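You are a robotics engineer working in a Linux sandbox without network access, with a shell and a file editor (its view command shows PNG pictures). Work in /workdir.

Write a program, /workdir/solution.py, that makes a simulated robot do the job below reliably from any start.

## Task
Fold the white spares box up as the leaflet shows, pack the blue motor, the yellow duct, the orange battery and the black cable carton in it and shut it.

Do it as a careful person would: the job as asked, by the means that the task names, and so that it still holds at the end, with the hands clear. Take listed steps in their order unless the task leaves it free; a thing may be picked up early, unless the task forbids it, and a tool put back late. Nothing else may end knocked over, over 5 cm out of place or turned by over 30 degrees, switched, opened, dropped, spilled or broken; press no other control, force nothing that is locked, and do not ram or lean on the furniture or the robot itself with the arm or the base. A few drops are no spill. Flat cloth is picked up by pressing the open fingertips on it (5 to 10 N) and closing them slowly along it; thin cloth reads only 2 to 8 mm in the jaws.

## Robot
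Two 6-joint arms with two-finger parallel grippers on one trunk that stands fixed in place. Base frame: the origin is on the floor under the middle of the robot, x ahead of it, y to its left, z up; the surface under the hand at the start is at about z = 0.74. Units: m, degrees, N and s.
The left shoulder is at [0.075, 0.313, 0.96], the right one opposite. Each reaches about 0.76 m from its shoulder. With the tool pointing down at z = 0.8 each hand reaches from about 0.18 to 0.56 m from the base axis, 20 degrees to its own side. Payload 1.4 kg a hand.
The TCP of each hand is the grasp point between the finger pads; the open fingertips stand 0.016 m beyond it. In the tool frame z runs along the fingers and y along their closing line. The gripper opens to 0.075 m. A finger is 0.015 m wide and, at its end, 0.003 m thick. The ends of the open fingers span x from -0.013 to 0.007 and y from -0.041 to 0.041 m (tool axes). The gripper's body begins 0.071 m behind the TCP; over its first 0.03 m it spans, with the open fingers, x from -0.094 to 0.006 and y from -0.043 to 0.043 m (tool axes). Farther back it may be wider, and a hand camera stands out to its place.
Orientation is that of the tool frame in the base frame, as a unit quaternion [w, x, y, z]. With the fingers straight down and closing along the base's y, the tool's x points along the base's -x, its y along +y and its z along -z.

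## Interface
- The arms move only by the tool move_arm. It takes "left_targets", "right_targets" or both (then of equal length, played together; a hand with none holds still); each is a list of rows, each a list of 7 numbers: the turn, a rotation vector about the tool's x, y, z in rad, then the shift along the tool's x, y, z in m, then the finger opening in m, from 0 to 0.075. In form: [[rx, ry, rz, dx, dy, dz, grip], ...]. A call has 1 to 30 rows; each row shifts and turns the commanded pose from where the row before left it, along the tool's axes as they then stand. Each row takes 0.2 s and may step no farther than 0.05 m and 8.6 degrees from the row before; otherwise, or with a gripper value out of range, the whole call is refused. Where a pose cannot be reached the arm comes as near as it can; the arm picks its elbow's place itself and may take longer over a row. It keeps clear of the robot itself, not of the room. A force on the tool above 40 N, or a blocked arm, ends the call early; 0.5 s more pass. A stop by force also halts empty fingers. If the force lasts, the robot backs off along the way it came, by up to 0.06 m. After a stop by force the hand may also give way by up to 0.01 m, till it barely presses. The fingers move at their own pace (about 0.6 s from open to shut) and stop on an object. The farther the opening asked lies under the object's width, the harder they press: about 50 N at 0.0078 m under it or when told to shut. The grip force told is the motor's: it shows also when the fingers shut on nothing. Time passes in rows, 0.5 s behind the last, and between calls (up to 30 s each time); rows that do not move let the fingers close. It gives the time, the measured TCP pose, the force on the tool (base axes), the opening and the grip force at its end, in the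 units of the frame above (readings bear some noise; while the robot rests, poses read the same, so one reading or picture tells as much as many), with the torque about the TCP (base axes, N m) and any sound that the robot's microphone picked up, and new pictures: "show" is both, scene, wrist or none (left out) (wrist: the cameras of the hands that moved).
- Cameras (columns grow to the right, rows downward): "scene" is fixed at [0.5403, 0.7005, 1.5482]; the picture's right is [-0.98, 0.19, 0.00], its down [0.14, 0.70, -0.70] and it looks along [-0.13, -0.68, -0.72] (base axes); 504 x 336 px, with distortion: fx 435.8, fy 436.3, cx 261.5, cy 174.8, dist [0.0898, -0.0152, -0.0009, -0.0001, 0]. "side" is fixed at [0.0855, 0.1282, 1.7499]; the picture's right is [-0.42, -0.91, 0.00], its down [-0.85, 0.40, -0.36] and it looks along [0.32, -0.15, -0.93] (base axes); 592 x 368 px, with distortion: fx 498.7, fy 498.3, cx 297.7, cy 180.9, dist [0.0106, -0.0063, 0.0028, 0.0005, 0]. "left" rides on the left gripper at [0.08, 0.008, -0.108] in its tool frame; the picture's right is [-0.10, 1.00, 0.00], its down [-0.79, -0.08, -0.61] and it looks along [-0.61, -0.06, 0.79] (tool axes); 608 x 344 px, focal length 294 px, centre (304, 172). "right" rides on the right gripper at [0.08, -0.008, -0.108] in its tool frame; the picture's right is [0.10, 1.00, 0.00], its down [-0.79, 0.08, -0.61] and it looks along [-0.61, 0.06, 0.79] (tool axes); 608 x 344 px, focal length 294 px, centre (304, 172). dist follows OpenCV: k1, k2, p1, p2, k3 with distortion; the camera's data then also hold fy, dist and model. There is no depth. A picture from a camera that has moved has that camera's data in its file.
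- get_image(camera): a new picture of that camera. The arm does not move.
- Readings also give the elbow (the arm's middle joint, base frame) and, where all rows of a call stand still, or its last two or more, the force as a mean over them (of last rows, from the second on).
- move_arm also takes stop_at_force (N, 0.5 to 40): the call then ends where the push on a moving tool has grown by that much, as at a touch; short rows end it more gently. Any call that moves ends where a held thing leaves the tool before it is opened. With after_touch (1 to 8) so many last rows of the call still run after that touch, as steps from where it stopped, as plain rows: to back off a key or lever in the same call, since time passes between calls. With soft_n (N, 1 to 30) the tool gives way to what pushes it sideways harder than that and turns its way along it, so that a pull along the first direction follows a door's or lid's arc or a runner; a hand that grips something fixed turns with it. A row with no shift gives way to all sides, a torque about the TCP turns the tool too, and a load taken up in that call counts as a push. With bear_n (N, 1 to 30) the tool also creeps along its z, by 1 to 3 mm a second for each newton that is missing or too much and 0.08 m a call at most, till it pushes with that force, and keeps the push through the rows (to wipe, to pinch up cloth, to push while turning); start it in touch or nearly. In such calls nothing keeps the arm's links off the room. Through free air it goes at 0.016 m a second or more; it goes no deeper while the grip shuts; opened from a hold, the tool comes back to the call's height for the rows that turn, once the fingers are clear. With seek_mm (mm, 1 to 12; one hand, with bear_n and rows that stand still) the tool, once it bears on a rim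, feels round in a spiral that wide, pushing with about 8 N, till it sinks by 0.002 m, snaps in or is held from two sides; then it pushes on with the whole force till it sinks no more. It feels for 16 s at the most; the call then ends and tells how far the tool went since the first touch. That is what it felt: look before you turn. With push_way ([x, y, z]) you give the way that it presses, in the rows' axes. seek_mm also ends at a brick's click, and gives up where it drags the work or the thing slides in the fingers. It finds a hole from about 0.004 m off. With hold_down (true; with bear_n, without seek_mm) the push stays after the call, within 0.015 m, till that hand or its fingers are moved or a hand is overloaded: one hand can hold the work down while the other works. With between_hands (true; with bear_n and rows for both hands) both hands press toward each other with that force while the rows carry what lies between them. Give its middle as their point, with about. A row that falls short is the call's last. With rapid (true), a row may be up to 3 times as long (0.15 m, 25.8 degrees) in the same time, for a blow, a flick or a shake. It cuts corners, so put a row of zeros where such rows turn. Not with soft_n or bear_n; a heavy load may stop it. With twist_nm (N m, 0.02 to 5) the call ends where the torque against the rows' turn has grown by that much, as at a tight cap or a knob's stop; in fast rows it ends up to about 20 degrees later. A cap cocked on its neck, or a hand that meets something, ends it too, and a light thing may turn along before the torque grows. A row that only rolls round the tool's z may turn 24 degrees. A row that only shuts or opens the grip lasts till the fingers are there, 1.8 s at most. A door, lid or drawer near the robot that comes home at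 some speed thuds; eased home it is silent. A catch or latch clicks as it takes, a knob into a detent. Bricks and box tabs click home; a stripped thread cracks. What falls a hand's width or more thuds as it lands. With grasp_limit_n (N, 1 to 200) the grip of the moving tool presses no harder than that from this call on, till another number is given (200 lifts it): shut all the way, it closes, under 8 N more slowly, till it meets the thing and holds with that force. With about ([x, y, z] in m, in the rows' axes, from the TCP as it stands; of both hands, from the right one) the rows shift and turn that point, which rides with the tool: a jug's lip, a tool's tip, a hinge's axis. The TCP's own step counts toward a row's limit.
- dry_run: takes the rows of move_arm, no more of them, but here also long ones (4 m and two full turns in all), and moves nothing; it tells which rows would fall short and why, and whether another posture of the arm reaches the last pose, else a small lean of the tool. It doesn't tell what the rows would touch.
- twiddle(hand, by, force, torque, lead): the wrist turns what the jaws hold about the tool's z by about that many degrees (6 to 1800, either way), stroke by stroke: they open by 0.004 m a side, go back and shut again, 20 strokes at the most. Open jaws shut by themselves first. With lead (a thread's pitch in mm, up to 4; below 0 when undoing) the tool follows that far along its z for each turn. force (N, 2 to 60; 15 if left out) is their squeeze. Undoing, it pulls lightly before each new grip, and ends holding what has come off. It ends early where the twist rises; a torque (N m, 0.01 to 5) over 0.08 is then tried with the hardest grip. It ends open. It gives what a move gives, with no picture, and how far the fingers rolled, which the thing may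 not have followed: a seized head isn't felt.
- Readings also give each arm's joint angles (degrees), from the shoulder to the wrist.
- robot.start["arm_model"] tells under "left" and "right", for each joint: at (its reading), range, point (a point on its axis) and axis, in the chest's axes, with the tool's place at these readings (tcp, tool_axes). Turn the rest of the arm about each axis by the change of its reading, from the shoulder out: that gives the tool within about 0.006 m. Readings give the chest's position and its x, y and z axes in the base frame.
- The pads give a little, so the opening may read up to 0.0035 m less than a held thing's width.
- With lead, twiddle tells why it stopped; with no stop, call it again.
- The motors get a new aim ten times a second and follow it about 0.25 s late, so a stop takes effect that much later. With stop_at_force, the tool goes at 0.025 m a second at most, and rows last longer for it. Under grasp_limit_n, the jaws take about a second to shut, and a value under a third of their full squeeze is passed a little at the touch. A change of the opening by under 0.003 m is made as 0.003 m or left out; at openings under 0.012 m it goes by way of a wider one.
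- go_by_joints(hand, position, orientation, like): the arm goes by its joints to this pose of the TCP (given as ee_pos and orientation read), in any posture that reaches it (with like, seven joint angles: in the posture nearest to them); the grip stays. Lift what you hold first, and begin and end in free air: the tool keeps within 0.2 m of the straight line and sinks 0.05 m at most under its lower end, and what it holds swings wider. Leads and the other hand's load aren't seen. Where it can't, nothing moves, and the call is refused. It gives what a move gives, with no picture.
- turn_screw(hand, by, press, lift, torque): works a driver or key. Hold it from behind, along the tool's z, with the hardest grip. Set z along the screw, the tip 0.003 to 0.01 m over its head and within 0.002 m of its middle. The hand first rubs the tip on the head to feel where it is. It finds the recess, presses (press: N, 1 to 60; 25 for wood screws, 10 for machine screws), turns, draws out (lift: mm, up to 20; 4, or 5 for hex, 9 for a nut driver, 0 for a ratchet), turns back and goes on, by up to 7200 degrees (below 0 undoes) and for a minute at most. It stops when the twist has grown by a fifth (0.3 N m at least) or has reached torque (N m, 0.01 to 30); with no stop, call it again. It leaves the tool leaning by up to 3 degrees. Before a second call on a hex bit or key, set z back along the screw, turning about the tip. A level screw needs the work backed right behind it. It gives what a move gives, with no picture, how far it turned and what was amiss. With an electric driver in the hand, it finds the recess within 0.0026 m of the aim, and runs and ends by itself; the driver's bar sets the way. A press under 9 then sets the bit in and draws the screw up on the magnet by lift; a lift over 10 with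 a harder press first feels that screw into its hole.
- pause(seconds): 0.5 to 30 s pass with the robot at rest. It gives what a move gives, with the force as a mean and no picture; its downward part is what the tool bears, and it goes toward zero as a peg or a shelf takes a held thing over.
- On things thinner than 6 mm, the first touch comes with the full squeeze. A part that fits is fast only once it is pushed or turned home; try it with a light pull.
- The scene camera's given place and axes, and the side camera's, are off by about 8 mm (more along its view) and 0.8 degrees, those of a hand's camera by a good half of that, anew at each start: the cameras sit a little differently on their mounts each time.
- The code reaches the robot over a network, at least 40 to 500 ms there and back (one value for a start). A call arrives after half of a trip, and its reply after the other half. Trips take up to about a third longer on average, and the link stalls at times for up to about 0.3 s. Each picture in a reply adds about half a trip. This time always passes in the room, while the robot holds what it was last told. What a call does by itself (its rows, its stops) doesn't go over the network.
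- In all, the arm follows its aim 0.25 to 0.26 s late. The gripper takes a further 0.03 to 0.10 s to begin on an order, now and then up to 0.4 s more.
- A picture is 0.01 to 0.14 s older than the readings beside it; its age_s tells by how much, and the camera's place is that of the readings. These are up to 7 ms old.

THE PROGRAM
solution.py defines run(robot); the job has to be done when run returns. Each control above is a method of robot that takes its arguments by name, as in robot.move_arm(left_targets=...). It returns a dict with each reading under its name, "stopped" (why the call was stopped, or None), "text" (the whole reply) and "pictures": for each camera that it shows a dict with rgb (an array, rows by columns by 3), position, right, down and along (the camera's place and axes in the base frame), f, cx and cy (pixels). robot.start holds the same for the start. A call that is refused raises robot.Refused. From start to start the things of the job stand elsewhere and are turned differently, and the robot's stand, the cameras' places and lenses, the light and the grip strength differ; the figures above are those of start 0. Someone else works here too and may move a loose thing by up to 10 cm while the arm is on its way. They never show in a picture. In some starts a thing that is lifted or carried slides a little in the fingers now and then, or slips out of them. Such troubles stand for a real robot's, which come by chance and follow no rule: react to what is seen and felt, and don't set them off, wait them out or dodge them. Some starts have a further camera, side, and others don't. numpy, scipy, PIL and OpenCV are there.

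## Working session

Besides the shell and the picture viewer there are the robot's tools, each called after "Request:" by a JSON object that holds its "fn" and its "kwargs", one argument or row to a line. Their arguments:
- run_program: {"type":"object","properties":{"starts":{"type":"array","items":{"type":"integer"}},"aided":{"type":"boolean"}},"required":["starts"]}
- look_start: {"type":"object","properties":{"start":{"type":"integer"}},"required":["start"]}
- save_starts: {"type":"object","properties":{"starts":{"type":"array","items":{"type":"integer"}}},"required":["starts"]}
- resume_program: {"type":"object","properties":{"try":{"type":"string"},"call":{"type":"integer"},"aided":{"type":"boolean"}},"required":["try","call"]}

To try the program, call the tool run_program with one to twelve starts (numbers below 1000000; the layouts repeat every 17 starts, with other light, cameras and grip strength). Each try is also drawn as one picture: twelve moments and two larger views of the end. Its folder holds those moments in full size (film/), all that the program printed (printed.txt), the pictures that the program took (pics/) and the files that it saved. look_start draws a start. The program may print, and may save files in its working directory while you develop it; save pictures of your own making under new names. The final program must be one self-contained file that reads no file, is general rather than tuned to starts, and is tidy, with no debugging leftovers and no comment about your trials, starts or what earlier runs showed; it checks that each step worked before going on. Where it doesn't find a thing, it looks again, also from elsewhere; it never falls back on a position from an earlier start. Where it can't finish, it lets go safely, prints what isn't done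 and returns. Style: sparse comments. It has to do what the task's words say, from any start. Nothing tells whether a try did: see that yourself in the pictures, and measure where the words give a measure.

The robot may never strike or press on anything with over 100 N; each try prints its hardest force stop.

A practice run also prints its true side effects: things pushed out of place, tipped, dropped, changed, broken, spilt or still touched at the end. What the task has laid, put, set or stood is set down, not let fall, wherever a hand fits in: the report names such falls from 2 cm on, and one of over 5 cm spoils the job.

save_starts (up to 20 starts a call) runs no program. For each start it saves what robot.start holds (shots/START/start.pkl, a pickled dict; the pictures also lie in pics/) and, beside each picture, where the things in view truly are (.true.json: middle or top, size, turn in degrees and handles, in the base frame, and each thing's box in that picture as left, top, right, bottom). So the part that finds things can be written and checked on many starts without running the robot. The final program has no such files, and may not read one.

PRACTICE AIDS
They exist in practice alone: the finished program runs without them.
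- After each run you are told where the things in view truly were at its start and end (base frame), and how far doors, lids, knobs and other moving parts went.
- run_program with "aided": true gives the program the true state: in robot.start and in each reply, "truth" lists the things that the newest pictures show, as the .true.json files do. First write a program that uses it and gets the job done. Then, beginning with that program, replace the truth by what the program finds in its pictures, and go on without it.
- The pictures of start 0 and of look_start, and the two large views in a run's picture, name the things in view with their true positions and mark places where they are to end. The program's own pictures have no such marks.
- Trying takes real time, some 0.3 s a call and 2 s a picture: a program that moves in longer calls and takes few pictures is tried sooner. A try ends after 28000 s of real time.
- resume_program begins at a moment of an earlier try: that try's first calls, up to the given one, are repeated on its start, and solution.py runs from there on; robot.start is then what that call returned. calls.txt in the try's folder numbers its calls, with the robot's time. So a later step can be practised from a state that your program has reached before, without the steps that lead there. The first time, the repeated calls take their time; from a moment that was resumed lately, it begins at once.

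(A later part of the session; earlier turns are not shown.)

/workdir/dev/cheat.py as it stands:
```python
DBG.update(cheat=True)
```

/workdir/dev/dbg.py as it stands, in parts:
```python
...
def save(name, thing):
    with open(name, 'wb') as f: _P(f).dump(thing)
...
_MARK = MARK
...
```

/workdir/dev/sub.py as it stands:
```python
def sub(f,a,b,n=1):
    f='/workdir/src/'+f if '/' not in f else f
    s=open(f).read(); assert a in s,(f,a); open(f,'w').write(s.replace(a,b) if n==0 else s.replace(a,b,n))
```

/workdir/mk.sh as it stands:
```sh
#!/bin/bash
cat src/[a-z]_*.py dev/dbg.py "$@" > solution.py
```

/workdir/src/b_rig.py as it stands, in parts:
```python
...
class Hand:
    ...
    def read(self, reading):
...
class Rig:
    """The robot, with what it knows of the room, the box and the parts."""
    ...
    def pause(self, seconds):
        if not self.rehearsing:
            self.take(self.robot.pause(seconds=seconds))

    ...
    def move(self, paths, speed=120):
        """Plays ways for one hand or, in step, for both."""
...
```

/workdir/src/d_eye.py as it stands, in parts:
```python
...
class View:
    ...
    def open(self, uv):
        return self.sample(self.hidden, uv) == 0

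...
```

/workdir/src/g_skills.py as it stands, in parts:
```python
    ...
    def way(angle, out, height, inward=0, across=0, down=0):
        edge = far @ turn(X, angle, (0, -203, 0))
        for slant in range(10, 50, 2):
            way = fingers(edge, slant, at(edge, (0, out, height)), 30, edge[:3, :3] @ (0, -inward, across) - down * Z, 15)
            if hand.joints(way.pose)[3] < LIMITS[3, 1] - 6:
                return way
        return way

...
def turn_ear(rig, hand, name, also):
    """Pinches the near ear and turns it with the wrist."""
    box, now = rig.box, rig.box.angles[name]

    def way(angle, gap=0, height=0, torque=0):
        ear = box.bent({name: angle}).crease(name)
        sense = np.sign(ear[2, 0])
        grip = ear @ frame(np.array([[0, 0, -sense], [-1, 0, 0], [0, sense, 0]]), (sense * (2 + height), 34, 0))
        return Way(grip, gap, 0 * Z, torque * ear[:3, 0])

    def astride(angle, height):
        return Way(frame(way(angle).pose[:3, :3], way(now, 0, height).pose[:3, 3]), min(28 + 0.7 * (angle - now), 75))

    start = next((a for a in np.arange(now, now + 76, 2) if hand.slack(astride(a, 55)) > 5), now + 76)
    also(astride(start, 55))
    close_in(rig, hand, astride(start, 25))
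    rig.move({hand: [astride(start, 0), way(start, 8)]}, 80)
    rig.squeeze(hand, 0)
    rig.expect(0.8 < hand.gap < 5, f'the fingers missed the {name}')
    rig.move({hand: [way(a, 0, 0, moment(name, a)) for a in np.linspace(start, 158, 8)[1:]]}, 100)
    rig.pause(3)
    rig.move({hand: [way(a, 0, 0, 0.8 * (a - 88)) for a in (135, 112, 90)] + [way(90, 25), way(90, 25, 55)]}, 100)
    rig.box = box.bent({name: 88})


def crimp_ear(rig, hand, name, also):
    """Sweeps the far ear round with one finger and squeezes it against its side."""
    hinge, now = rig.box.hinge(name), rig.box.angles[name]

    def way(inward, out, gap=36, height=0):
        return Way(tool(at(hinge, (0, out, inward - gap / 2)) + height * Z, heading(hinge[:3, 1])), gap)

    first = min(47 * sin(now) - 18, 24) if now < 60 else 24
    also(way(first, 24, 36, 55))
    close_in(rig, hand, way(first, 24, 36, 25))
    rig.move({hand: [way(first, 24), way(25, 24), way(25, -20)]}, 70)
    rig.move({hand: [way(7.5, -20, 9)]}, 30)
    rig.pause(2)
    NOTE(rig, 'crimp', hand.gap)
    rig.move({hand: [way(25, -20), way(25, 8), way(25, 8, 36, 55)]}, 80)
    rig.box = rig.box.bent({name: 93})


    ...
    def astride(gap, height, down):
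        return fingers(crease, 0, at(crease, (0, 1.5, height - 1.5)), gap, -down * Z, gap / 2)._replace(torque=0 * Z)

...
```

Request:
{"fn": "resume_program", "kwargs": {
  "try": "049_start13",
  "call": 224,
  "aided": true
}}

```text
start 13: the program ran to its end; ended at 464 s after 106 calls; force stops 1, the hardest at 40 N; side effects: none; picture: runs/054_start13/film.png
truly, at the start (base frame, m): white spares box middle [0.365, 0.034, 0.741], turned -98.0 degrees; blue motor middle [0.445, 0.357, 0.754], turned -2.0 degrees; white spares box inside top [0.367, 0.034, 0.743], turned -98.0 degrees; yellow duct middle [0.388, 0.245, 0.753], turned -75.0 degrees; orange battery middle [0.396, -0.182, 0.75], turned -99.0 degrees; black cable carton middle [0.605, -0.148, 0.749], turned 174.0 degrees; white spares box right side middle [0.347, -0.087, 0.741], turned to 0.0 degrees (shut 90.0, open 0.0); white spares box right front ear middle [0.267, -0.075, 0.741], turned to -0.0 degrees (shut 90.0, open 0.0); white spares box left front ear middle [0.302, 0.166, 0.741], turned to -0.0 degrees (shut 90.0, open 0.0); white spares box left side middle [0.383, 0.155, 0.741], turned to 0.0 degrees (shut 90.0, open 0.0); white spares box right back ear middle [0.426, -0.098, 0.741], turned to 0.0 degrees (shut 90.0, open 0.0); white spares box front wall middle [0.286, 0.045, 0.741], turned to -0.0 degrees (shut 90.0, open 0.0); white spares box left back ear middle [0.461, 0.143, 0.741], turned to 0.0 degrees (shut 90.0, open 0.0); white spares box wall top middle [0.263, 0.049, 0.741], turned to -0.0 degrees (shut 90.0, open 0.0); white spares box inner wall middle [0.239, 0.052, 0.741], turned to -0.0 degrees (shut 90.0, open 0.0); white spares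 box back wall middle [0.444, 0.022, 0.741], turned to -0.0 degrees (shut 90.0, open 0.0)
truly, at the end (base frame, m): white spares box middle [0.364, 0.038, 0.741], turned -97.0 degrees; blue motor middle [0.38, 0.372, 0.754], turned 3.0 degrees; white spares box inside top [0.366, 0.038, 0.743], turned -97.0 degrees; yellow duct middle [0.364, 0.292, 0.753], turned -68.0 degrees; orange battery middle [0.504, -0.253, 0.75], turned -175.0 degrees; black cable carton middle [0.508, -0.173, 0.749], turned -163.0 degrees; white spares box right side middle [0.352, -0.065, 0.762], turned to 84.1 degrees (shut 90.0, open 0.0); white spares box left front ear middle [0.317, 0.12, 0.762], turned to 89.5 degrees (shut 90.0, open 0.0); white spares box left side middle [0.375, 0.139, 0.762], turned to 90.4 degrees (shut 90.0, open 0.0); white spares box right front ear middle [0.3, -0.033, 0.764], turned to 90.0 degrees (shut 90.0, open 0.0); white spares box right back ear middle [0.408, -0.048, 0.764], turned to 95.4 degrees (shut 90.0, open 0.0); spinner nut middle [0.365, 0.455, 0.749], turned -90.0 degrees; white spares box left back ear middle [0.427, 0.11, 0.762], turned to 93.8 degrees (shut 90.0, open 0.0); white spares box wall top middle [0.261, 0.05, 0.742], turned to 1.2 degrees (shut 90.0, open 0.0); white spares box front wall middle [0.285, 0.047, 0.742], turned to 0.1 degrees (shut 90.0, open 0.0); white spares box inner wall middle [0.238, 0.053, 0.742], turned to 0.2 degrees (shut 90.0, open 0.0)
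truly, parts that move: white spares box right side turns from 90 (shut) to 0 (open) degrees: 0 at the start, -0.1 to 159.1 on the way, 84.1 at the end; white spares box right front ear turns from 90 (shut) to 0 (open) degrees: -0 at the start, -73.1 to 158.2 on the way, 90 at the end; white spares box left front ear turns from 90 (shut) to 0 (open) degrees: -0 at the start, -75.5 to 155.8 on the way, 89.5 at the end; white spares box left side turns from 90 (shut) to 0 (open) degrees: 0 at the start, -0.1 to 159.6 on the way, 90.4 at the end; white spares box right back ear turns from 90 (shut) to 0 (open) degrees: 0 at the start, -73.1 to 168.4 on the way, 95.4 at the end; white spares box front wall turns from 90 (shut) to 0 (open) degrees: -0 at the start, -0.3 to 1.8 on the way, 0.1 at the end; white spares box left back ear turns from 90 (shut) to 0 (open) degrees: 0 at the start, -75.4 to 166 on the way, 93.8 at the end; white spares box wall top turns from 90 (shut) to 0 (open) degrees: -0 at the start, -0 to 1.4 on the way, 1.2 at the end
debug stop
```

```bash
cd /workdir; cut -c1-190 runs/054_start13/log.txt
```

```text
== 321.3 stage 3 fold in the ears of the left side | cpu 1
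  321.3 fold in the ears of the left side 0.49
      322.9 [365, 34, 741] -98.0 0 LS=94 RS=88 LF=-41 RF=-36 LB=-41 RB=-36 [-1.  -0.8  1.8]
      324.4 [365, 34, 741] -98.0 0 LS=94 RS=88 LF=-41 RF=-36 LB=-41 RB=-36 [-1.1 -1.1  1.7]
      325.9 [365, 34, 741] -98.0 0 LS=94 RS=88 LF=-41 RF=-36 LB=-41 RB=-36 [-1.5 -1.2  2.1]
      327.4 [365, 34, 741] -98.0 0 LS=94 RS=88 LF=-41 RF=-36 LB=-41 RB=-36 [-1.6 -1.1  1.8]
      328.9 [365, 34, 741] -98.0 0 LS=94 RS=88 LF=-41 RF=-36 LB=-41 RB=-36 [-2.1 -1.1  2.8]
      329.9 [365, 34, 741] -98.0 0 LS=94 RS=88 LF=-41 RF=-36 LB=-41 RB=-36 [-1.8 -1.   1.5]
      331.0 [365, 34, 741] -98.0 0 LS=94 RS=88 LF=-41 RF=-36 LB=-41 RB=-36 [-1.8 -1.   1.5]
      332.5 [365, 34, 741] -98.0 0 LS=94 RS=88 LF=-41 RF=-36 LB=-41 RB=-36 [-1.8 -1.   1.5]
      333.3 [365, 34, 741] -98.0 0 LS=94 RS=88 LF=-41 RF=-36 LB=-41 RB=-36 [-1.8 -1.   1.6]
      334.6 [365, 34, 741] -98.0 0 LS=94 RS=88 LF=-41 RF=-36 LB=-41 RB=-36 [-1.8 -1.   1.6]
  334.6 pressed [-3.7 -3.3  1.6]
      335.5 [365, 34, 741] -98.0 0 LS=93 RS=88 LF=-41 RF=-36 LB=-41 RB=-36 [-1.7 -0.6  0.6]
      336.4 [365, 34, 741] -98.0 0 LS=92 RS=88 LF=-41 RF=-36 LB=-41 RB=-36 [-3.4 -1.9  5.5]
      337.2 [365, 34, 741] -98.0 0 LS=92 RS=88 LF=-41 RF=-36 LB=-41 RB=-36 [-3.  -1.8  5.1]
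      338.1 [365, 34, 741] -98.0 0 LS=92 RS=88 LF=-41 RF=-36 LB=-41 RB=-36 [-2.9 -1.6  4. ]
      339.7 [366, 34, 741] -98.0 0 LS=81 RS=88 LF=-30 RF=-36 LB=-41 RB=-36 [-2.7 -2.7  7.5]
      340.9 [367, 34, 741] -99.0 0 LS=97 RS=88 LF=10 RF=-36 RB=-36 [ 0.1 -2.   3.8]
      342.0 [367, 34, 741] -99.0 0 LS=94 RS=88 LF=34 RF=-36 RB=-36 [-0.5  0.2  5. ]
      343.6 [368, 34, 741] -99.0 0 LS=93 RS=88 LF=55 RF=-36 LB=-41 RB=-36 [-0.1  0.8  3.7]
      345.1 [368, 34, 741] -99.0 0 LS=92 RS=88 LF=82 RF=-36 LB=-41 RB=-36 [-0.8  1.6  4.5]
      346.6 [368, 35, 741] -99.0 0 LS=92 RS=88 LF=105 RF=-36 LB=-41 RB=-36 [-1.1  1.5  3.9]
      348.0 [366, 36, 741] -98.0 0 LS=91 RS=88 LF=127 RF=-36 LB=-41 RB=-36 [-1.5  1.2  4.3]
      349.5 [363, 38, 742] -96.0 0 LS=92 RS=88 LF=150 RF=-36 LB=-41 RB=-36 [-1.2  0.6  4.5]
      350.4 [363, 38, 741] -96.0 0 LS=93 RS=88 LF=156 RF=-36 LB=-41 RB=-36 [-1.1  0.5  4.5]
      354.0 [363, 38, 741] -96.0 0 LS=93 RS=88 LF=156 RF=-36 LB=-41 RB=-36 [-1.1  0.5  4.7]
      355.5 [363, 38, 741] -96.0 0 LS=93 RS=88 LF=135 RF=-36 LB=-41 RB=-36 [-0.7  0.4  5. ]
      357.0 [363, 39, 741] -96.0 0 LS=92 RS=88 LF=112 RF=-36 LB=-41 RB=-36 [-0.4  1.   5.7]
      358.5 [364, 39, 741] -97.0 0 LS=92 RS=88 LF=90 RF=-36 LB=-41 RB=-36 [0.2 0.8 3.6]
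      360.3 [364, 39, 741] -97.0 0 LS=92 RS=88 LF=90 RF=-36 LB=-41 RB=-36 [-2.1 -1.7  6.9]
      361.2 [364, 39, 741] -97.0 0 LS=92 RS=88 LF=90 RF=-36 LB=-41 RB=-36 [-1.8 -1.6  5.7]
      362.7 [364, 39, 741] -97.0 0 LS=92 RS=88 LF=90 RF=-36 LB=-41 RB=-36 [-1.9 -1.1  2.3]
      364.2 [364, 39, 741] -97.0 0 LS=92 RS=88 LF=90 RF=-36 LB=-41 RB=-36 [-1.7 -1.2  2.3]
      365.7 [364, 39, 741] -97.0 0 LS=92 RS=88 RF=-36 LB=-41 RB=-36 [-1.5 -1.3  2.3]
      367.7 [364, 39, 741] -97.0 0 LS=92 RS=88 RF=-36 LB=-41 RB=-36 [-1.1 -1.4  1.7]
      368.5 [364, 39, 741] -97.0 0 LS=92 RS=88 RF=-36 LB=-41 RB=-36 [-1.5 -1.3 -0.1]
      369.4 [364, 39, 741] -97.0 0 LS=92 RS=88 RF=-36 LB=-41 RB=-36 [-1.1 -1.5  2.3]
      370.3 [364, 39, 741] -97.0 0 LS=92 RS=88 RF=-36 LB=-41 RB=-36 [-0.3 -1.8  6.5]
      371.1 [364, 39, 741] -97.0 0 LS=92 RS=88 RF=-36 LB=-41 RB=-36 [-0.4 -1.5  4.8]
      372.0 [364, 39, 741] -97.0 0 LS=92 RS=88 RF=-36 LB=-41 RB=-36 [-1.  -1.3  1.8]
      373.5 [364, 39, 741] -97.0 0 LS=92 RS=88 RF=-36 LB=-17 RB=-36 [-1.5 -1.4  1.2]
      375.0 [364, 39, 741] -97.0 0 LS=92 RS=88 RF=-36 LB=58 RB=-36 [-1.3 -2.   0.9]
      376.4 [364, 39, 741] -97.0 0 LS=90 RS=88 LF=90 RF=-36 LB=122 RB=-36 [-1.7 -1.5  3.7]
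      377.7 [364, 39, 741] -97.0 0 LS=92 RS=88 LF=90 RF=-36 LB=166 RB=-36 [-1.6 -2.1  3.3]
      380.4 [364, 39, 741] -97.0 0 LS=92 RS=88 LF=90 RF=-36 LB=166 RB=-36 [-1.5 -2.   3.2]
  380.4 crimp 7.8
      381.9 [364, 39, 741] -97.0 0 LS=90 RS=88 LF=90 RF=-36 LB=94 RB=-36 [-1.2 -1.3  1.6]
      383.4 [364, 39, 741] -97.0 0 LS=90 RS=88 RF=-36 LB=94 RB=-36 [-0.6 -1.2  6.1]
      385.0 [364, 39, 741] -97.0 0 LS=90 RS=88 LF=90 RF=-36 LB=94 RB=-36 [-0.6 -1.1  6.2]
      386.6 [364, 39, 741] -97.0 0 LS=90 RS=88 LF=90 RF=-36 LB=94 RB=-36 [-0.9 -0.8  3.5]
      387.8 [364, 39, 741] -97.0 0 LS=90 RS=88 LF=90 RF=-36 LB=94 RB=-36 [-1.2 -0.7  4.7]
      389.0 [364, 39, 741] -97.0 0 LS=90 RS=88 LF=90 RF=-36 LB=94 RB=-36 [-1.2 -0.6  4.8]
  389.0 look [365.3  38.9 -96.6] share 0.78 off [ 0.1 -0.7  0.8] LS 90/90 LF 90/90 LB 93/94
== 389.0 stage 4 fold in the ears of the right side | cpu 3
  389.0 fold in the ears of the right side 0.64
      394.0 [364, 39, 741] -97.0 0 LS=90 RS=88 LF=90 RF=-36 LB=94 RB=-36 [-0.8 -0.1  6.9]
      396.0 [364, 39, 741] -97.0 0 LS=90 RS=88 LF=90 RF=-36 LB=94 RB=-36 [-0.6 -0.1  6.4]
      398.0 [364, 39, 741] -97.0 0 LS=90 RS=88 LF=90 RF=-36 LB=94 RB=-36 [-0.5 -0.1  5.5]
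      400.0 [364, 39, 741] -97.0 0 LS=90 RS=88 LF=90 RF=-36 LB=94 RB=-36 [-0.5 -0.4  4.5]
      401.9 [364, 39, 741] -97.0 0 LS=90 RS=88 LF=90 RF=-36 LB=94 RB=-36 [-0.7 -0.5  3.9]
      403.9 [364, 39, 741] -97.0 0 LS=90 RS=88 LF=90 RF=-36 LB=94 RB=-36 [-0.5 -0.5  3.9]
      405.0 [364, 39, 741] -97.0 0 LS=90 RS=88 LF=90 RF=-36 LB=94 [-0.9 -1.6  0.8]
      406.5 [364, 39, 741] -97.0 0 LS=90 RS=88 LF=90 RF=-36 LB=94 [-0.8 -2.7 -5.8]
      407.4 [364, 39, 741] -97.0 0 LS=90 RS=88 LF=90 RF=-36 LB=94 [-0.8 -2.9 -7.8]
      408.6 [364, 39, 741] -97.0 0 LS=90 RS=88 LF=90 RF=-36 LB=94 [ -1.   -3.2 -26.8]
  408.6 pressed [1.8 6.8 1.9]
      409.5 [364, 39, 741] -97.0 0 LS=90 RS=88 LF=90 RF=-36 LB=94 RB=-36 [ -0.9  -3.1 -26.5]
      410.4 [364, 39, 741] -97.0 0 LS=90 RS=88 LF=90 RF=-36 LB=94 RB=-36 [ -0.9  -3.1 -26.5]
      411.3 [364, 39, 741] -97.0 0 LS=90 RS=88 LF=90 RF=-36 LB=94 RB=-36 [ -0.9  -3.1 -26.5]
      412.1 [364, 39, 741] -97.0 0 LS=90 RS=88 LF=90 RF=-36 LB=94 RB=-36 [ -0.9  -3.1 -26.5]
      413.6 [364, 39, 741] -97.0 0 LS=90 RS=89 LF=90 RF=-29 LB=94 RB=-36 [ -0.9  -3.1 -26.5]
      414.7 [364, 39, 741] -96.0 0 LS=90 RS=87 LF=90 RF=7 LB=94 [ -0.9  -3.  -26.5]
      415.8 [364, 39, 741] -96.0 0 LS=90 RS=88 LF=90 RF=10 LB=94 [ -0.9  -3.  -26.5]
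      417.3 [364, 39, 741] -96.0 0 LS=90 RS=88 LF=90 RF=38 LB=94 RB=-36 [ -0.9  -3.  -26.5]
      418.8 [364, 39, 741] -96.0 0 LS=90 RS=88 LF=90 RF=66 LB=94 RB=-36 [ -0.9  -3.1 -26.8]
      420.3 [364, 39, 741] -96.0 0 LS=90 RS=87 LF=90 RF=94 LB=94 RB=-36 [ -0.9  -3.1 -26.8]
      421.7 [364, 39, 741] -96.0 0 LS=90 RS=87 LF=90 RF=123 LB=94 RB=-36 [ -0.9  -3.1 -26.7]
      423.3 [364, 39, 741] -96.0 0 LS=90 RS=87 LF=90 RF=151 LB=94 RB=-36 [ -0.9  -3.  -26.7]
      424.2 [364, 38, 741] -96.0 0 LS=90 RS=87 LF=90 RF=158 LB=94 RB=-36 [ -0.9  -3.  -26.7]
      427.9 [364, 38, 741] -97.0 0 LS=90 RS=87 LF=90 RF=158 LB=94 RB=-36 [ -0.9  -3.1 -26.9]
      429.3 [364, 38, 741] -97.0 0 LS=90 RS=88 LF=90 RF=135 LB=94 RB=-36 [ -0.9  -3.  -26.8]
      430.8 [364, 38, 741] -97.0 0 LS=90 RS=88 LF=90 RF=112 LB=94 RB=-36 [ -0.9  -3.1 -26.9]
      432.3 [364, 38, 741] -97.0 0 LS=90 RS=88 LF=90 RF=90 LB=94 RB=-36 [ -0.9  -2.9 -26.6]
      434.0 [364, 38, 741] -97.0 0 LS=90 RS=88 LF=90 RF=90 LB=94 RB=-36 [ -0.9  -2.9 -26.7]
      434.8 [364, 38, 741] -97.0 0 LS=90 RS=88 LF=90 RF=90 LB=94 RB=-36 [ -0.9  -2.9 -26.7]
      436.4 [364, 38, 741] -97.0 0 LS=90 RS=88 LF=90 RF=90 LB=94 RB=-36 [ -0.9  -2.9 -26.7]
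      437.8 [364, 38, 741] -97.0 0 LS=90 RS=88 LF=90 RF=90 LB=94 RB=-36 [ -0.9  -2.9 -26.7]
      439.8 [364, 38, 741] -97.0 0 LS=90 RS=88 LF=90 RF=90 LB=94 RB=-36 [ -0.9  -2.9 -26.7]
      441.3 [364, 38, 741] -97.0 0 LS=90 RS=88 LF=90 LB=94 RB=-36 [ -0.9  -2.9 -26.7]
      442.2 [364, 38, 741] -97.0 0 LS=90 RS=88 LF=90 LB=94 RB=-36 [ -0.9  -3.  -26.9]
      443.1 [364, 38, 741] -97.0 0 LS=90 RS=88 LF=90 LB=94 RB=-36 [ -0.9  -3.  -26.9]
      443.9 [364, 38, 741] -97.0 0 LS=90 RS=88 LF=90 LB=94 RB=-36 [ -0.9  -3.  -26.9]
      444.8 [364, 38, 741] -97.0 0 LS=90 RS=88 LF=90 LB=94 RB=-36 [ -0.9  -3.  -26.9]
      445.7 [364, 38, 741] -97.0 0 LS=90 RS=88 LF=90 LB=94 RB=-36 [ -0.9  -3.  -26.9]
      447.1 [364, 38, 741] -97.0 0 LS=90 RS=89 LF=90 LB=94 RB=-12 [ -0.9  -3.  -26.9]
      448.6 [364, 38, 741] -97.0 0 LS=90 RS=92 LF=90 RF=90 LB=94 RB=81 [ -0.9  -3.  -26.9]
      449.9 [364, 38, 741] -97.0 0 LS=90 RS=88 LF=90 RF=90 LB=94 RB=134 [ -0.9  -2.9 -26.8]
      451.2 [364, 38, 741] -97.0 0 LS=90 RS=90 LF=90 RF=90 LB=94 RB=168 [ -0.9  -2.9 -26.7]
      453.8 [364, 38, 741] -97.0 0 LS=90 RS=90 LF=90 RF=90 LB=94 RB=168 [ -0.9  -2.9 -26.7]
  453.8 crimp 8.4
      455.3 [364, 38, 741] -97.0 0 LS=90 RS=86 LF=90 RF=90 LB=94 RB=97 [ -0.9  -2.9 -26.8]
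      456.8 [364, 38, 741] -97.0 0 LS=90 RS=84 LF=90 RF=90 LB=94 RB=95 [ -0.9  -2.9 -26.7]
      458.5 [364, 38, 741] -97.0 0 LS=90 RS=84 LF=90 RF=90 LB=94 RB=95 [-0.3  2.1  7. ]
      460.0 [364, 38, 741] -97.0 0 LS=90 RS=84 LF=90 RF=90 LB=94 RB=95 [-1.1  1.3  6.7]
      461.3 [364, 38, 741] -97.0 0 LS=90 RS=84 LF=90 RF=90 LB=94 RB=95 [-1.4 -0.   4.2]
      462.4 [364, 38, 741] -97.0 0 LS=90 RS=84 LF=90 RF=90 LB=94 RB=95 [-1.3  0.1  5.2]
  462.4 look [365.1  38.3 -96.6] share 0.75 off [-0.3 -1.   0.7] RS 84/84 RF 91/90 RB 95/95
== 462.4 stage 5 roll in the front wall | cpu 6
>> debug stop
```

```bash
cd /workdir; python3 - <<'E'
exec(open('/workdir/dev/sub.py').read())
sub('g_skills.py', '''    rig.move({hand: [astride(start, 0), way(start, 8)]}, 80)''', '''    rig.move({hand: [astride(start, 0), way(start, 22)]}, 80)''')
sub('g_skills.py', '''    rig.move({hand: [way(first, 24), way(25, 24), way(25, -20)]}, 70)
    rig.move({hand: [way(7.5, -20, 9)]}, 30)''', '''    rig.move({hand: [way(first, 24), way(25, 24), way(25, 0), way(24, -6, 26.5), way(24, -20, 26.5)]}, 70)
    rig.move({hand: [way(8, -20, 9)]}, 30)''')
sub('g_skills.py', '''    rig.move({hand: [way(25, -20), way(25, 8), way(25, 8, 36, 55)]}, 80)''', '''    rig.move({hand: [way(24, -20, 26), way(24, -4, 26), way(25, 8), way(25, 8, 36, 55)]}, 50)''')
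E
tail -3 runs/054_start13/calls.txt; grep -n pause runs/054_start13/calls.txt | tail -2;  ./mk.sh dev/cheat.py
```

```text
328 462.9 s get_image
329 463.1 s get_image
330 463.4 s get_image
320:320 453.8 s pause
326:326 462.4 s pause
```

Request:
{"fn": "resume_program", "kwargs": {
  "try": "054_start13",
  "call": 326,
  "aided": true
}}

```text
start 13: the program ran to its end; ended at 657 s after 150 calls; force stops 0; side effects: kit box back is still touched; kit box lid is still touched; kit box flap is still touched; picture: runs/055_start13/film.png
truly, at the start (base frame, m): white spares box middle [0.365, 0.034, 0.741], turned -98.0 degrees; blue motor middle [0.445, 0.357, 0.754], turned -2.0 degrees; white spares box inside top [0.367, 0.034, 0.743], turned -98.0 degrees; yellow duct middle [0.388, 0.245, 0.753], turned -75.0 degrees; orange battery middle [0.396, -0.182, 0.75], turned -99.0 degrees; black cable carton middle [0.605, -0.148, 0.749], turned 174.0 degrees; white spares box right side middle [0.347, -0.087, 0.741], turned to 0.0 degrees (shut 90.0, open 0.0); white spares box right front ear middle [0.267, -0.075, 0.741], turned to -0.0 degrees (shut 90.0, open 0.0); white spares box left front ear middle [0.302, 0.166, 0.741], turned to -0.0 degrees (shut 90.0, open 0.0); white spares box left side middle [0.383, 0.155, 0.741], turned to 0.0 degrees (shut 90.0, open 0.0); white spares box right back ear middle [0.426, -0.098, 0.741], turned to 0.0 degrees (shut 90.0, open 0.0); white spares box front wall middle [0.286, 0.045, 0.741], turned to -0.0 degrees (shut 90.0, open 0.0); white spares box left back ear middle [0.461, 0.143, 0.741], turned to 0.0 degrees (shut 90.0, open 0.0); white spares box wall top middle [0.263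, 0.049, 0.741], turned to -0.0 degrees (shut 90.0, open 0.0); white spares box inner wall middle [0.239, 0.052, 0.741], turned to -0.0 degrees (shut 90.0, open 0.0); white spares box back wall middle [0.444, 0.022, 0.741], turned to -0.0 degrees (shut 90.0, open 0.0)
truly, at the end (base frame, m): white spares box middle [0.235, -0.201, 0.807], turned 26.0 degrees; blue motor middle [0.38, 0.372, 0.754], turned 3.0 degrees; white spares box inside top [0.236, -0.2, 0.808], turned 26.0 degrees; yellow duct middle [0.364, 0.292, 0.753], turned -68.0 degrees; orange battery middle [0.504, -0.253, 0.75], turned -175.0 degrees; black cable carton middle [0.508, -0.173, 0.749], turned -163.0 degrees; white spares box left front ear middle [0.206, -0.281, 0.852], turned to 88.2 degrees (shut 90.0, open 0.0); white spares box inner wall middle [0.289, -0.277, 0.832], turned to 42.5 degrees (shut 90.0, open 0.0); white spares box wall top middle [0.28, -0.286, 0.813], turned to 37.8 degrees (shut 90.0, open 0.0); spinner nut middle [0.365, 0.455, 0.749], turned -90.0 degrees; guard ring nut middle [0.36, 0.535, 0.746], turned -90.0 degrees; white spares box left side middle [0.169, -0.238, 0.877], turned to 90.2 degrees (shut 90.0, open 0.0); white spares box front wall middle [0.266, -0.271, 0.803], turned to 40.3 degrees (shut 90.0, open 0.0); desk fan motor middle [0.36, 0.62, 0.778], turned -90.0 degrees; white spares box left back ear middle [0.168, -0.174, 0.877], turned to 79.9 degrees (shut 90.0, open 0.0); white spares box right front ear middle [0.323, -0.226, 0.772], turned to 87.9 degrees (shut 90.0, open 0.0)
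truly, parts that move: white spares box right side turns from 90 (shut) to 0 (open) degrees: 0 at the start, 0 to 92.2 on the way, 88.3 at the end; white spares box right front ear turns from 90 (shut) to 0 (open) degrees: -0 at the start, -35.6 to 158.2 on the way, 87.9 at the end; white spares box left front ear turns from 90 (shut) to 0 (open) degrees: -0 at the start, -41.1 to 155.8 on the way, 88.2 at the end; white spares box left side turns from 90 (shut) to 0 (open) degrees: 0 at the start, 0 to 97.1 on the way, 90.2 at the end; white spares box right back ear turns from 90 (shut) to 0 (open) degrees: 0 at the start, -35.6 to 168.4 on the way, 94.3 at the end; white spares box front wall turns from 90 (shut) to 0 (open) degrees: -0 at the start, -0.4 to 90.9 on the way, 40.3 at the end; white spares box left back ear turns from 90 (shut) to 0 (open) degrees: 0 at the start, -41.2 to 166 on the way, 79.9 at the end; white spares box wall top turns from 90 (shut) to 0 (open) degrees: -0 at the start, -0 to 97.4 on the way, 37.8 at the end
Trying to roll in the front wall: there is no room to roll in the front wall.
Trying to roll in the front wall: there is no room to roll in the front wall.
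Trying to roll in the front wall: there is no room to roll in the front wall.
Trying to roll in the front wall: there is no room to roll in the front wall.
Trying to roll in the front wall: there is no room to roll in the front wall.
Trying to roll in the front wall: there is no room to roll in the front wall.
Trying to roll in the front wall: there is no room to roll in the front wall.
Trying to roll in the front wall: there is no room to roll in the front wall.
Trying to roll in the front wall: there is no room to roll in the front wall.
Not done: roll in the front wall, raise the lid, fold the left wing, fold the right wing, fold the flap, pack the black cable carton, pack the orange battery, pack the yellow duct, pack the blue motor, shut the lid.
```

```bash
cd /workdir; cut -c1-200 runs/055_start13/log.txt
```

```text
== 462.4 stage 5 roll in the front wall | cpu 1
  462.4 move to [390. -10. -10.] swing (right left side -1 30)
  482.4 look [389.8 -14.1 -10.2] share 0.70 off [-0.8 -1.   0.1] 
  482.4 roll in the front wall 0.85
  498.5 pressed [-4.3 -3.2  0.3]
  512.6 look [391.6 -15.1 -10.7] share 0.70 off [-1.3  0.9  0.6] LB 90/80 FW 20/20 WT 2/1 IW -0/0 CHEAT
  521.2 pressed [-1.7  8.4 -5.3]
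  524.6 scoop [ 0.8 76.8  6.2]
  529.5 curl [  3.4 -14.2  30.4] 34.4
  532.1 down [  1.9 -10.6   4.1]
  536.8 squeezed [ 1.1 -8.6  3. ] 8.6
  546.9 latch [  5.6 -53.8   5.2] 13.0
  548.0 latch [  5.4 -53.9   5.4] 13.0
  555.1 look [ 328.7 -204.2   -5.8] share -0.33 off [ 13.4 -17.7 -27.4] LS 79/90 RS 83/90 FW 69/90 WT 13/70 IW 65/110 CHEAT
  555.1 roll in the front wall 1
  577.0 latch [  0.3 -54.4   6.3] 2.8
  578.1 latch [  0.3 -54.3   6.6] 2.8
  586.1 look [ 283.4 -186.2   24.5] share -0.26 off [ 36.8 -28.4  -2.2] LS 94/90 RS 94/88 FW 94/31 WT 10/23 IW 4/26 CHEAT
>> Trying to roll in the front wall: there is no room to roll in the front wall.
  594.6 look [261.7 -99.9   2.4] share -0.51 off [ 56.1  58.5 -24.3]  CHEAT
  594.6 awkward ()
>> Trying to roll in the front wall: there is no room to roll in the front wall.
  601.0 look [ 259.5 -101.2    3.6] share -0.52 off [ 55.   58.8 -23. ]  CHEAT
  601.0 awkward ()
>> Trying to roll in the front wall: there is no room to roll in the front wall.
  607.7 look [ 261.1 -101.     3.2] share -0.52 off [ 55.5  59.2 -22.5]  CHEAT
  607.7 awkward ()
>> Trying to roll in the front wall: there is no room to roll in the front wall.
  614.5 look [ 245.8 -176.5   21.4] share -0.41 off [ 8.9 -2.2 -4.2]  CHEAT
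  614.5 awkward ()
>> Trying to roll in the front wall: there is no room to roll in the front wall.
  621.1 look [ 246.  -176.8   21.1] share -0.43 off [ 9.  -2.5 -4.5]  CHEAT
  621.1 awkward ()
>> Trying to roll in the front wall: there is no room to roll in the front wall.
  627.7 look [ 245.8 -178.7   21.2] share -0.39 off [ 8.  -4.2 -4.5]  CHEAT
  627.7 awkward ()
>> Trying to roll in the front wall: there is no room to roll in the front wall.
  634.5 look [ 246.2 -178.5   21. ] share -0.41 off [ 8.4 -4.2 -4.7]  CHEAT
  634.5 awkward ()
>> Trying to roll in the front wall: there is no room to roll in the front wall.
  645.9 look [ 245.4 -178.1   20.9] share -0.42 off [ 7.8 -3.5 -4.8]  CHEAT
  645.9 awkward ()
>> Trying to roll in the front wall: there is no room to roll in the front wall.
>> Not done: roll in the front wall, raise the lid, fold the left wing, fold the right wing, fold the flap, pack the black cable carton, pack the orange battery, pack the yellow duct, pack the blue mo
```

View /workdir/runs/055_start13/film.png

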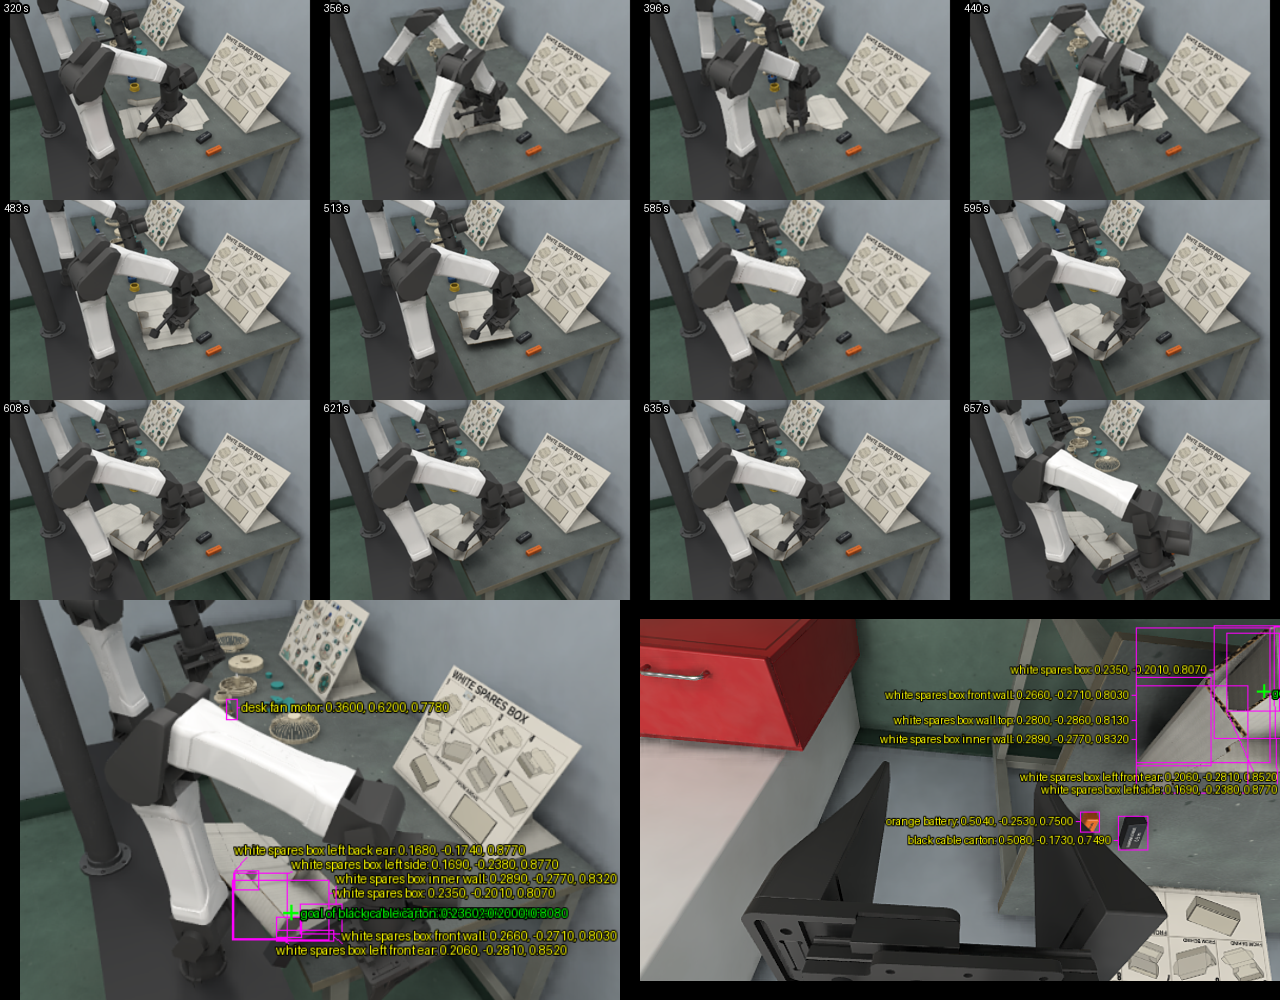

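```bash
cd /workdir; ls runs/055_start13/ runs/055_start13/film runs/055_start13/pics | head -120; sed -n 345,385p runs/055_start13/calls.txt
```

```text
runs/055_start13/:
calls.txt
film
film.png
log.txt
look_00482.4.pkl
look_00512.6.pkl
look_00555.1.pkl
look_00586.1.pkl
look_00594.6.pkl
look_00601.0.pkl
look_00607.7.pkl
look_00614.5.pkl
look_00621.1.pkl
look_00627.7.pkl
look_00634.5.pkl
look_00645.9.pkl
pics
printed.txt
solution.py
state_00462.4_45198.pkl
state_00482.4_44362.pkl
state_00555.1_44215.pkl
state_00586.1_41353.pkl
state_00594.6_41324.pkl
state_00601.0_41292.pkl
state_00607.7_41275.pkl
state_00614.5_41265.pkl
state_00621.1_41254.pkl
state_00627.7_41255.pkl
state_00634.5_41249.pkl
state_00645.9_41286.pkl

runs/055_start13/film:
00_320s.png
01_356s.png
02_396s.png
03_440s.png
04_483s.png
05_513s.png
06_585s.png
07_595s.png
08_608s.png
09_621s.png
10_635s.png
11_657s.png

runs/055_start13/pics:
384_scene.json
384_scene.png
385_side.json
385_side.png
386_left.json
386_left.png
387_right.json
387_right.png
407_scene.json
407_scene.png
408_side.json
408_side.png
409_left.json
409_left.png
410_right.json
410_right.png
440_scene.json
440_scene.png
441_side.json
441_side.png
442_left.json
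442_left.png
443_right.json
443_right.png
464_scene.json
464_scene.png
465_side.json
465_side.png
466_left.json
466_left.png
467_right.json
467_right.png
470_scene.json
470_scene.png
471_side.json
471_side.png
472_left.json
472_left.png
473_right.json
473_right.png
476_scene.json
476_scene.png
477_side.json
477_side.png
478_left.json
478_left.png
479_right.json
479_right.png
482_scene.json
482_scene.png
483_side.json
483_side.png
484_left.json
484_left.png
485_right.json
485_right.png
488_scene.json
488_scene.png
489_side.json
489_side.png
490_left.json
490_left.png
491_right.json
491_right.png
494_scene.json
494_scene.png
495_side.json
495_side.png
496_left.json
496_left.png
497_right.json
497_right.png
345 489.8 s move_arm
346 490.6 s move_arm
347 491.5 s move_arm
348 492.4 s move_arm
349 493.4 s move_arm
350 494.5 s move_arm
351 495.6 s move_arm
352 497.3 s move_arm
353 498.5 s move_arm
354 501.2 s move_arm
355 502.7 s move_arm
356 504.4 s move_arm
357 506.2 s move_arm
358 507.9 s move_arm
359 511.5 s move_arm
360 512.6 s pause
361 512.8 s get_image
362 513.0 s get_image
363 513.3 s get_image
364 513.5 s get_image
365 517.2 s move_arm
366 518.2 s move_arm
367 519.9 s move_arm
368 521.2 s move_arm
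369 522.3 s move_arm
370 523.1 s move_arm
371 524.6 s move_arm
372 529.5 s move_arm
373 531.0 s move_arm
374 532.1 s move_arm
375 533.0 s move_arm
376 534.7 s move_arm
377 535.9 s move_arm
378 536.8 s move_arm
379 537.9 s move_arm
380 539.5 s move_arm
381 540.3 s move_arm
382 541.2 s move_arm
383 542.1 s move_arm
384 542.9 s move_arm
385 545.0 s move_arm
```

```bash
cd /workdir; cut -c1-200 runs/052_start13/log.txt | head -30; grep -n "" runs/055_start13/calls.txt | sed -n 385,400p; python3 - <<'E'
import pickle
from PIL import Image
ims=[Image.open(f'/workdir/runs/055_start13/pics/{n}.png') for n in ('440_scene','441_side','442_left','443_right')]
W=Image.new('RGB',(1220,720))
for i,m in enumerate(ims): W.paste(m,(610*(i%2),360*(i//2)))
W.save('/workdir/v/a.png')
E
```

```text
== 486.5 stage 5 roll in the front wall | cpu 1
  486.5 move to [390. -10. -10.] swing (right right side 1 15)
  506.4 look [389.6 -10.  -10. ] share 0.69 off [-1.2  0.   0.3] 
  506.4 roll in the front wall 0.82
  522.6 pressed [-3.6 -1.4 -0.2]
  536.7 look [392.2 -10.  -10.7] share 0.69 off [-0.7  1.1  0.7] LB 84/81 FW 20/20 WT 1/1 IW -1/0
  545.3 pressed [-0.6  7.4 -5.4]
  551.4 scoop [-1.9 77.3  5.4]
  556.3 curl [  1.5 -14.   23.8] 35.0
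  559.0 down [  0.8 -10.2   3.9]
  563.7 squeezed [-2.2 -9.3  3.2] 8.5
  ! 571.5 heard: click, click
  571.5 latch [  0.5 -54.5   5.4] 9.1
  578.8 look [394.6  -4.5 -10.7] share 0.66 off [-0.5  1.7  0.7] LF 83/90 RF 82/90 FW 86/89 WT 94/81 IW 99/98 CHEAT
== 578.8 stage 6 raise the lid | cpu 6
  578.8 raise the lid 0.63
  615.2 look [394.2  -4.9 -10.6] share 0.69 off [-0.5 -0.8  0.7] BW 8/5 LID 27/32 FL 3/1 CHEAT
  615.2 raise the lid 0.63
  650.0 look [393.   -7.7 -10.7] share 0.67 off [-0.5 -1.6  0.6] LF 85/90? RF 84/90? BW 8/5 LID 31/34 FL 3/1
  650.0 raise the lid 1
  684.6 look [390.9 -10.3 -10.6] share 0.68 off [-0.7 -1.2  0.7] LF 83/90? RF 83/90? BW 9/6 LID 31/35 FL 3/1 CHEAT
  684.6 raise the lid 0.66
  719.2 look [390.6 -13.4 -10.9] share 0.68 off [-0.9 -1.4  0.4] LF 83/90? RF 83/90? BW 8/6 LID 32/36 FL 3/1
  719.2 raise the lid 1
  755.0 look [389.6 -17.  -10.8] share 0.66 off [-0.  -0.8  0.5] LF 82/90? RF 82/90? BW 8/6 LID 33/36 FL 3/1
  755.0 raise the lid 1
  789.5 look [386.3 -20.6 -10.8] share 0.69 off [-0.3 -0.5  0.5] LF 82/90? RF 82/90? FW 86/89 BW 8/6 LID 34/37 FL 3/1
  789.5 raise the lid 1
  825.7 look [383.  -22.7 -10.4] share 0.67 off [-0.6 -0.6  0.9] LF 82/90? RF 82/90? FW 86/89 IW 96/93 BW 7/6 LID 36/38 FL 3/1
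  825.7 raise the lid 1
385:385 545.0 s move_arm
386:386 546.9 s move_arm
387:387 548.0 s move_arm
388:388 549.3 s move_arm
389:389 550.3 s move_arm
390:390 551.6 s move_arm
391:391 553.9 s move_arm
392:392 555.1 s pause
393:393 555.2 s get_image
394:394 555.5 s get_image
395:395 555.8 s get_image
396:396 556.0 s get_image
397:397 563.1 s move_arm
398:398 563.9 s move_arm
399:399 564.9 s move_arm
400:400 565.8 s move_arm
```

View /workdir/v/a.png

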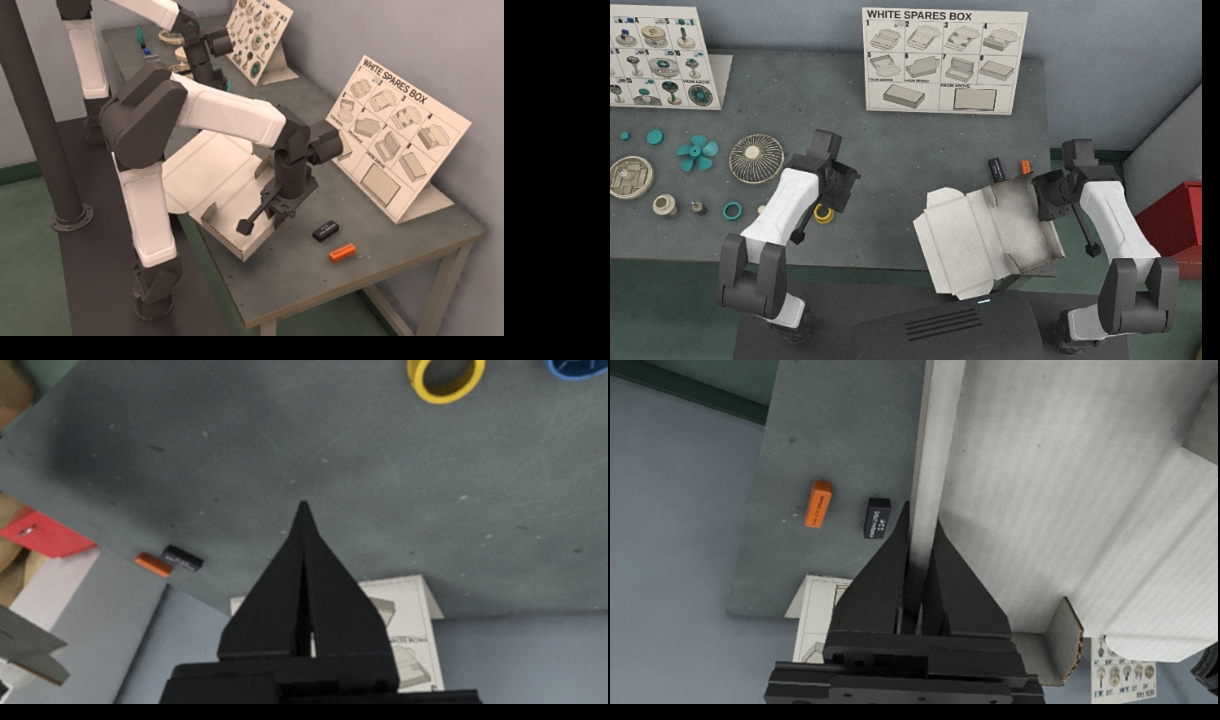

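```bash
cd /workdir; cat > dev/e.py <<'E'
DBG.update(cheat=True)
def latch(rig):
    if rig.rehearsing: return
    raise SystemExit
_sq = Rig.squeeze
def sq(self, hand, grip, limit=200):
    if grip == 26 and not self.rehearsing:
        self.pause(0.5); _MARK(self); raise SystemExit
    _sq(self, hand, grip, limit)
Rig.squeeze = sq
_rf = roll_front
def roll_front(rig):
    if not rig.rehearsing: DBG.update(trace='LS RS LF RF LB RB FW WT IW right', split=3)
    _rf(rig)
_tb = tip_box
def tip_box(rig, *a):
    if not rig.rehearsing: DBG.update(trace='LS RS LF RF LB RB FW WT IW left', split=0)
    _tb(rig, *a)
E
./mk.sh dev/e.py; grep pause runs/055_start13/calls.txt | tail -14 | head -4
```

```text
320 453.8 s pause
326 462.4 s pause
338 482.4 s pause
360 512.6 s pause
```

Request:
{"fn": "resume_program", "kwargs": {
  "try": "055_start13",
  "call": 338,
  "aided": true
}}

```text
start 13: the program ran to its end; ended at 546 s after 49 calls; force stops 0; side effects: kit box front is still touched; kit box inner is still touched; picture: runs/056_start13/film.png
truly, at the start (base frame, m): white spares box middle [0.365, 0.034, 0.741], turned -98.0 degrees; blue motor middle [0.445, 0.357, 0.754], turned -2.0 degrees; white spares box inside top [0.367, 0.034, 0.743], turned -98.0 degrees; yellow duct middle [0.388, 0.245, 0.753], turned -75.0 degrees; orange battery middle [0.396, -0.182, 0.75], turned -99.0 degrees; black cable carton middle [0.605, -0.148, 0.749], turned 174.0 degrees; white spares box right side middle [0.347, -0.087, 0.741], turned to 0.0 degrees (shut 90.0, open 0.0); white spares box right front ear middle [0.267, -0.075, 0.741], turned to -0.0 degrees (shut 90.0, open 0.0); white spares box left front ear middle [0.302, 0.166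, 0.741], turned to -0.0 degrees (shut 90.0, open 0.0); white spares box left side middle [0.383, 0.155, 0.741], turned to 0.0 degrees (shut 90.0, open 0.0); white spares box right back ear middle [0.426, -0.098, 0.741], turned to 0.0 degrees (shut 90.0, open 0.0); white spares box front wall middle [0.286, 0.045, 0.741], turned to -0.0 degrees (shut 90.0, open 0.0); white spares box left back ear middle [0.461, 0.143, 0.741], turned to 0.0 degrees (shut 90.0, open 0.0); white spares box wall top middle [0.263, 0.049, 0.741], turned to -0.0 degrees (shut 90.0, open 0.0); white spares box inner wall middle [0.239, 0.052, 0.741], turned to -0.0 degrees (shut 90.0, open 0.0); white spares box back wall middle [0.444, 0.022, 0.741], turned to -0.0 degrees (shut 90.0, open 0.0)
truly, at the end (base frame, m): white spares box middle [0.394, -0.011, 0.742], turned -11.0 degrees; blue motor middle [0.38, 0.372, 0.754], turned 3.0 degrees; white spares box inside top [0.394, -0.009, 0.744], turned -11.0 degrees; yellow duct middle [0.364, 0.292, 0.753], turned -68.0 degrees; orange battery middle [0.504, -0.253, 0.75], turned -175.0 degrees; black cable carton middle [0.508, -0.173, 0.749], turned -163.0 degrees; white spares box front wall middle [0.383, -0.069, 0.762], turned to 90.0 degrees (shut 90.0, open 0.0); white spares box inner wall middle [0.384, -0.063, 0.765], turned to 110.0 degrees (shut 90.0, open 0.0); white spares box wall top middle [0.383, -0.066, 0.784], turned to 70.2 degrees (shut 90.0, open 0.0); white spares box left front ear middle [0.309, -0.052, 0.762], turned to 89.6 degrees (shut 90.0, open 0.0); white spares box right front ear middle [0.458, -0.08, 0.762], turned to 89.6 degrees (shut 90.0, open 0.0); white spares box left back ear middle [0.328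, 0.062, 0.764], turned to 81.3 degrees (shut 90.0, open 0.0); white spares box left side middle [0.294, 0.008, 0.763], turned to 89.4 degrees (shut 90.0, open 0.0); white spares box back wall middle [0.409, 0.068, 0.744], turned to -0.1 degrees (shut 90.0, open 0.0); white spares box right side middle [0.494, -0.03, 0.763], turned to 89.0 degrees (shut 90.0, open 0.0); white spares box right back ear middle [0.481, 0.027, 0.764], turned to 94.9 degrees (shut 90.0, open 0.0)
truly, parts that move: white spares box right side turns from 90 (shut) to 0 (open) degrees: 0 at the start, 0 to 89 on the way, 89 at the end; white spares box right front ear turns from 90 (shut) to 0 (open) degrees: -0 at the start, -0 to 101.6 on the way, 89.6 at the end; white spares box left front ear turns from 90 (shut) to 0 (open) degrees: -0 at the start, -0 to 107.2 on the way, 89.6 at the end; white spares box left side turns from 90 (shut) to 0 (open) degrees: 0 at the start, 0 to 90.4 on the way, 89.4 at the end; white spares box right back ear turns from 90 (shut) to 0 (open) degrees: 0 at the start, 0 to 95.4 on the way, 94.9 at the end; white spares box front wall turns from 90 (shut) to 0 (open) degrees: -0 at the start, -0.3 to 91.5 on the way, 90 at the end; white spares box left back ear turns from 90 (shut) to 0 (open) degrees: 0 at the start, 0 to 93.8 on the way, 81.3 at the end; white spares box wall top turns from 90 (shut) to 0 (open) degrees: -0 at the start, -0 to 89.4 on the way, 70.2 at the end
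debug stop
```

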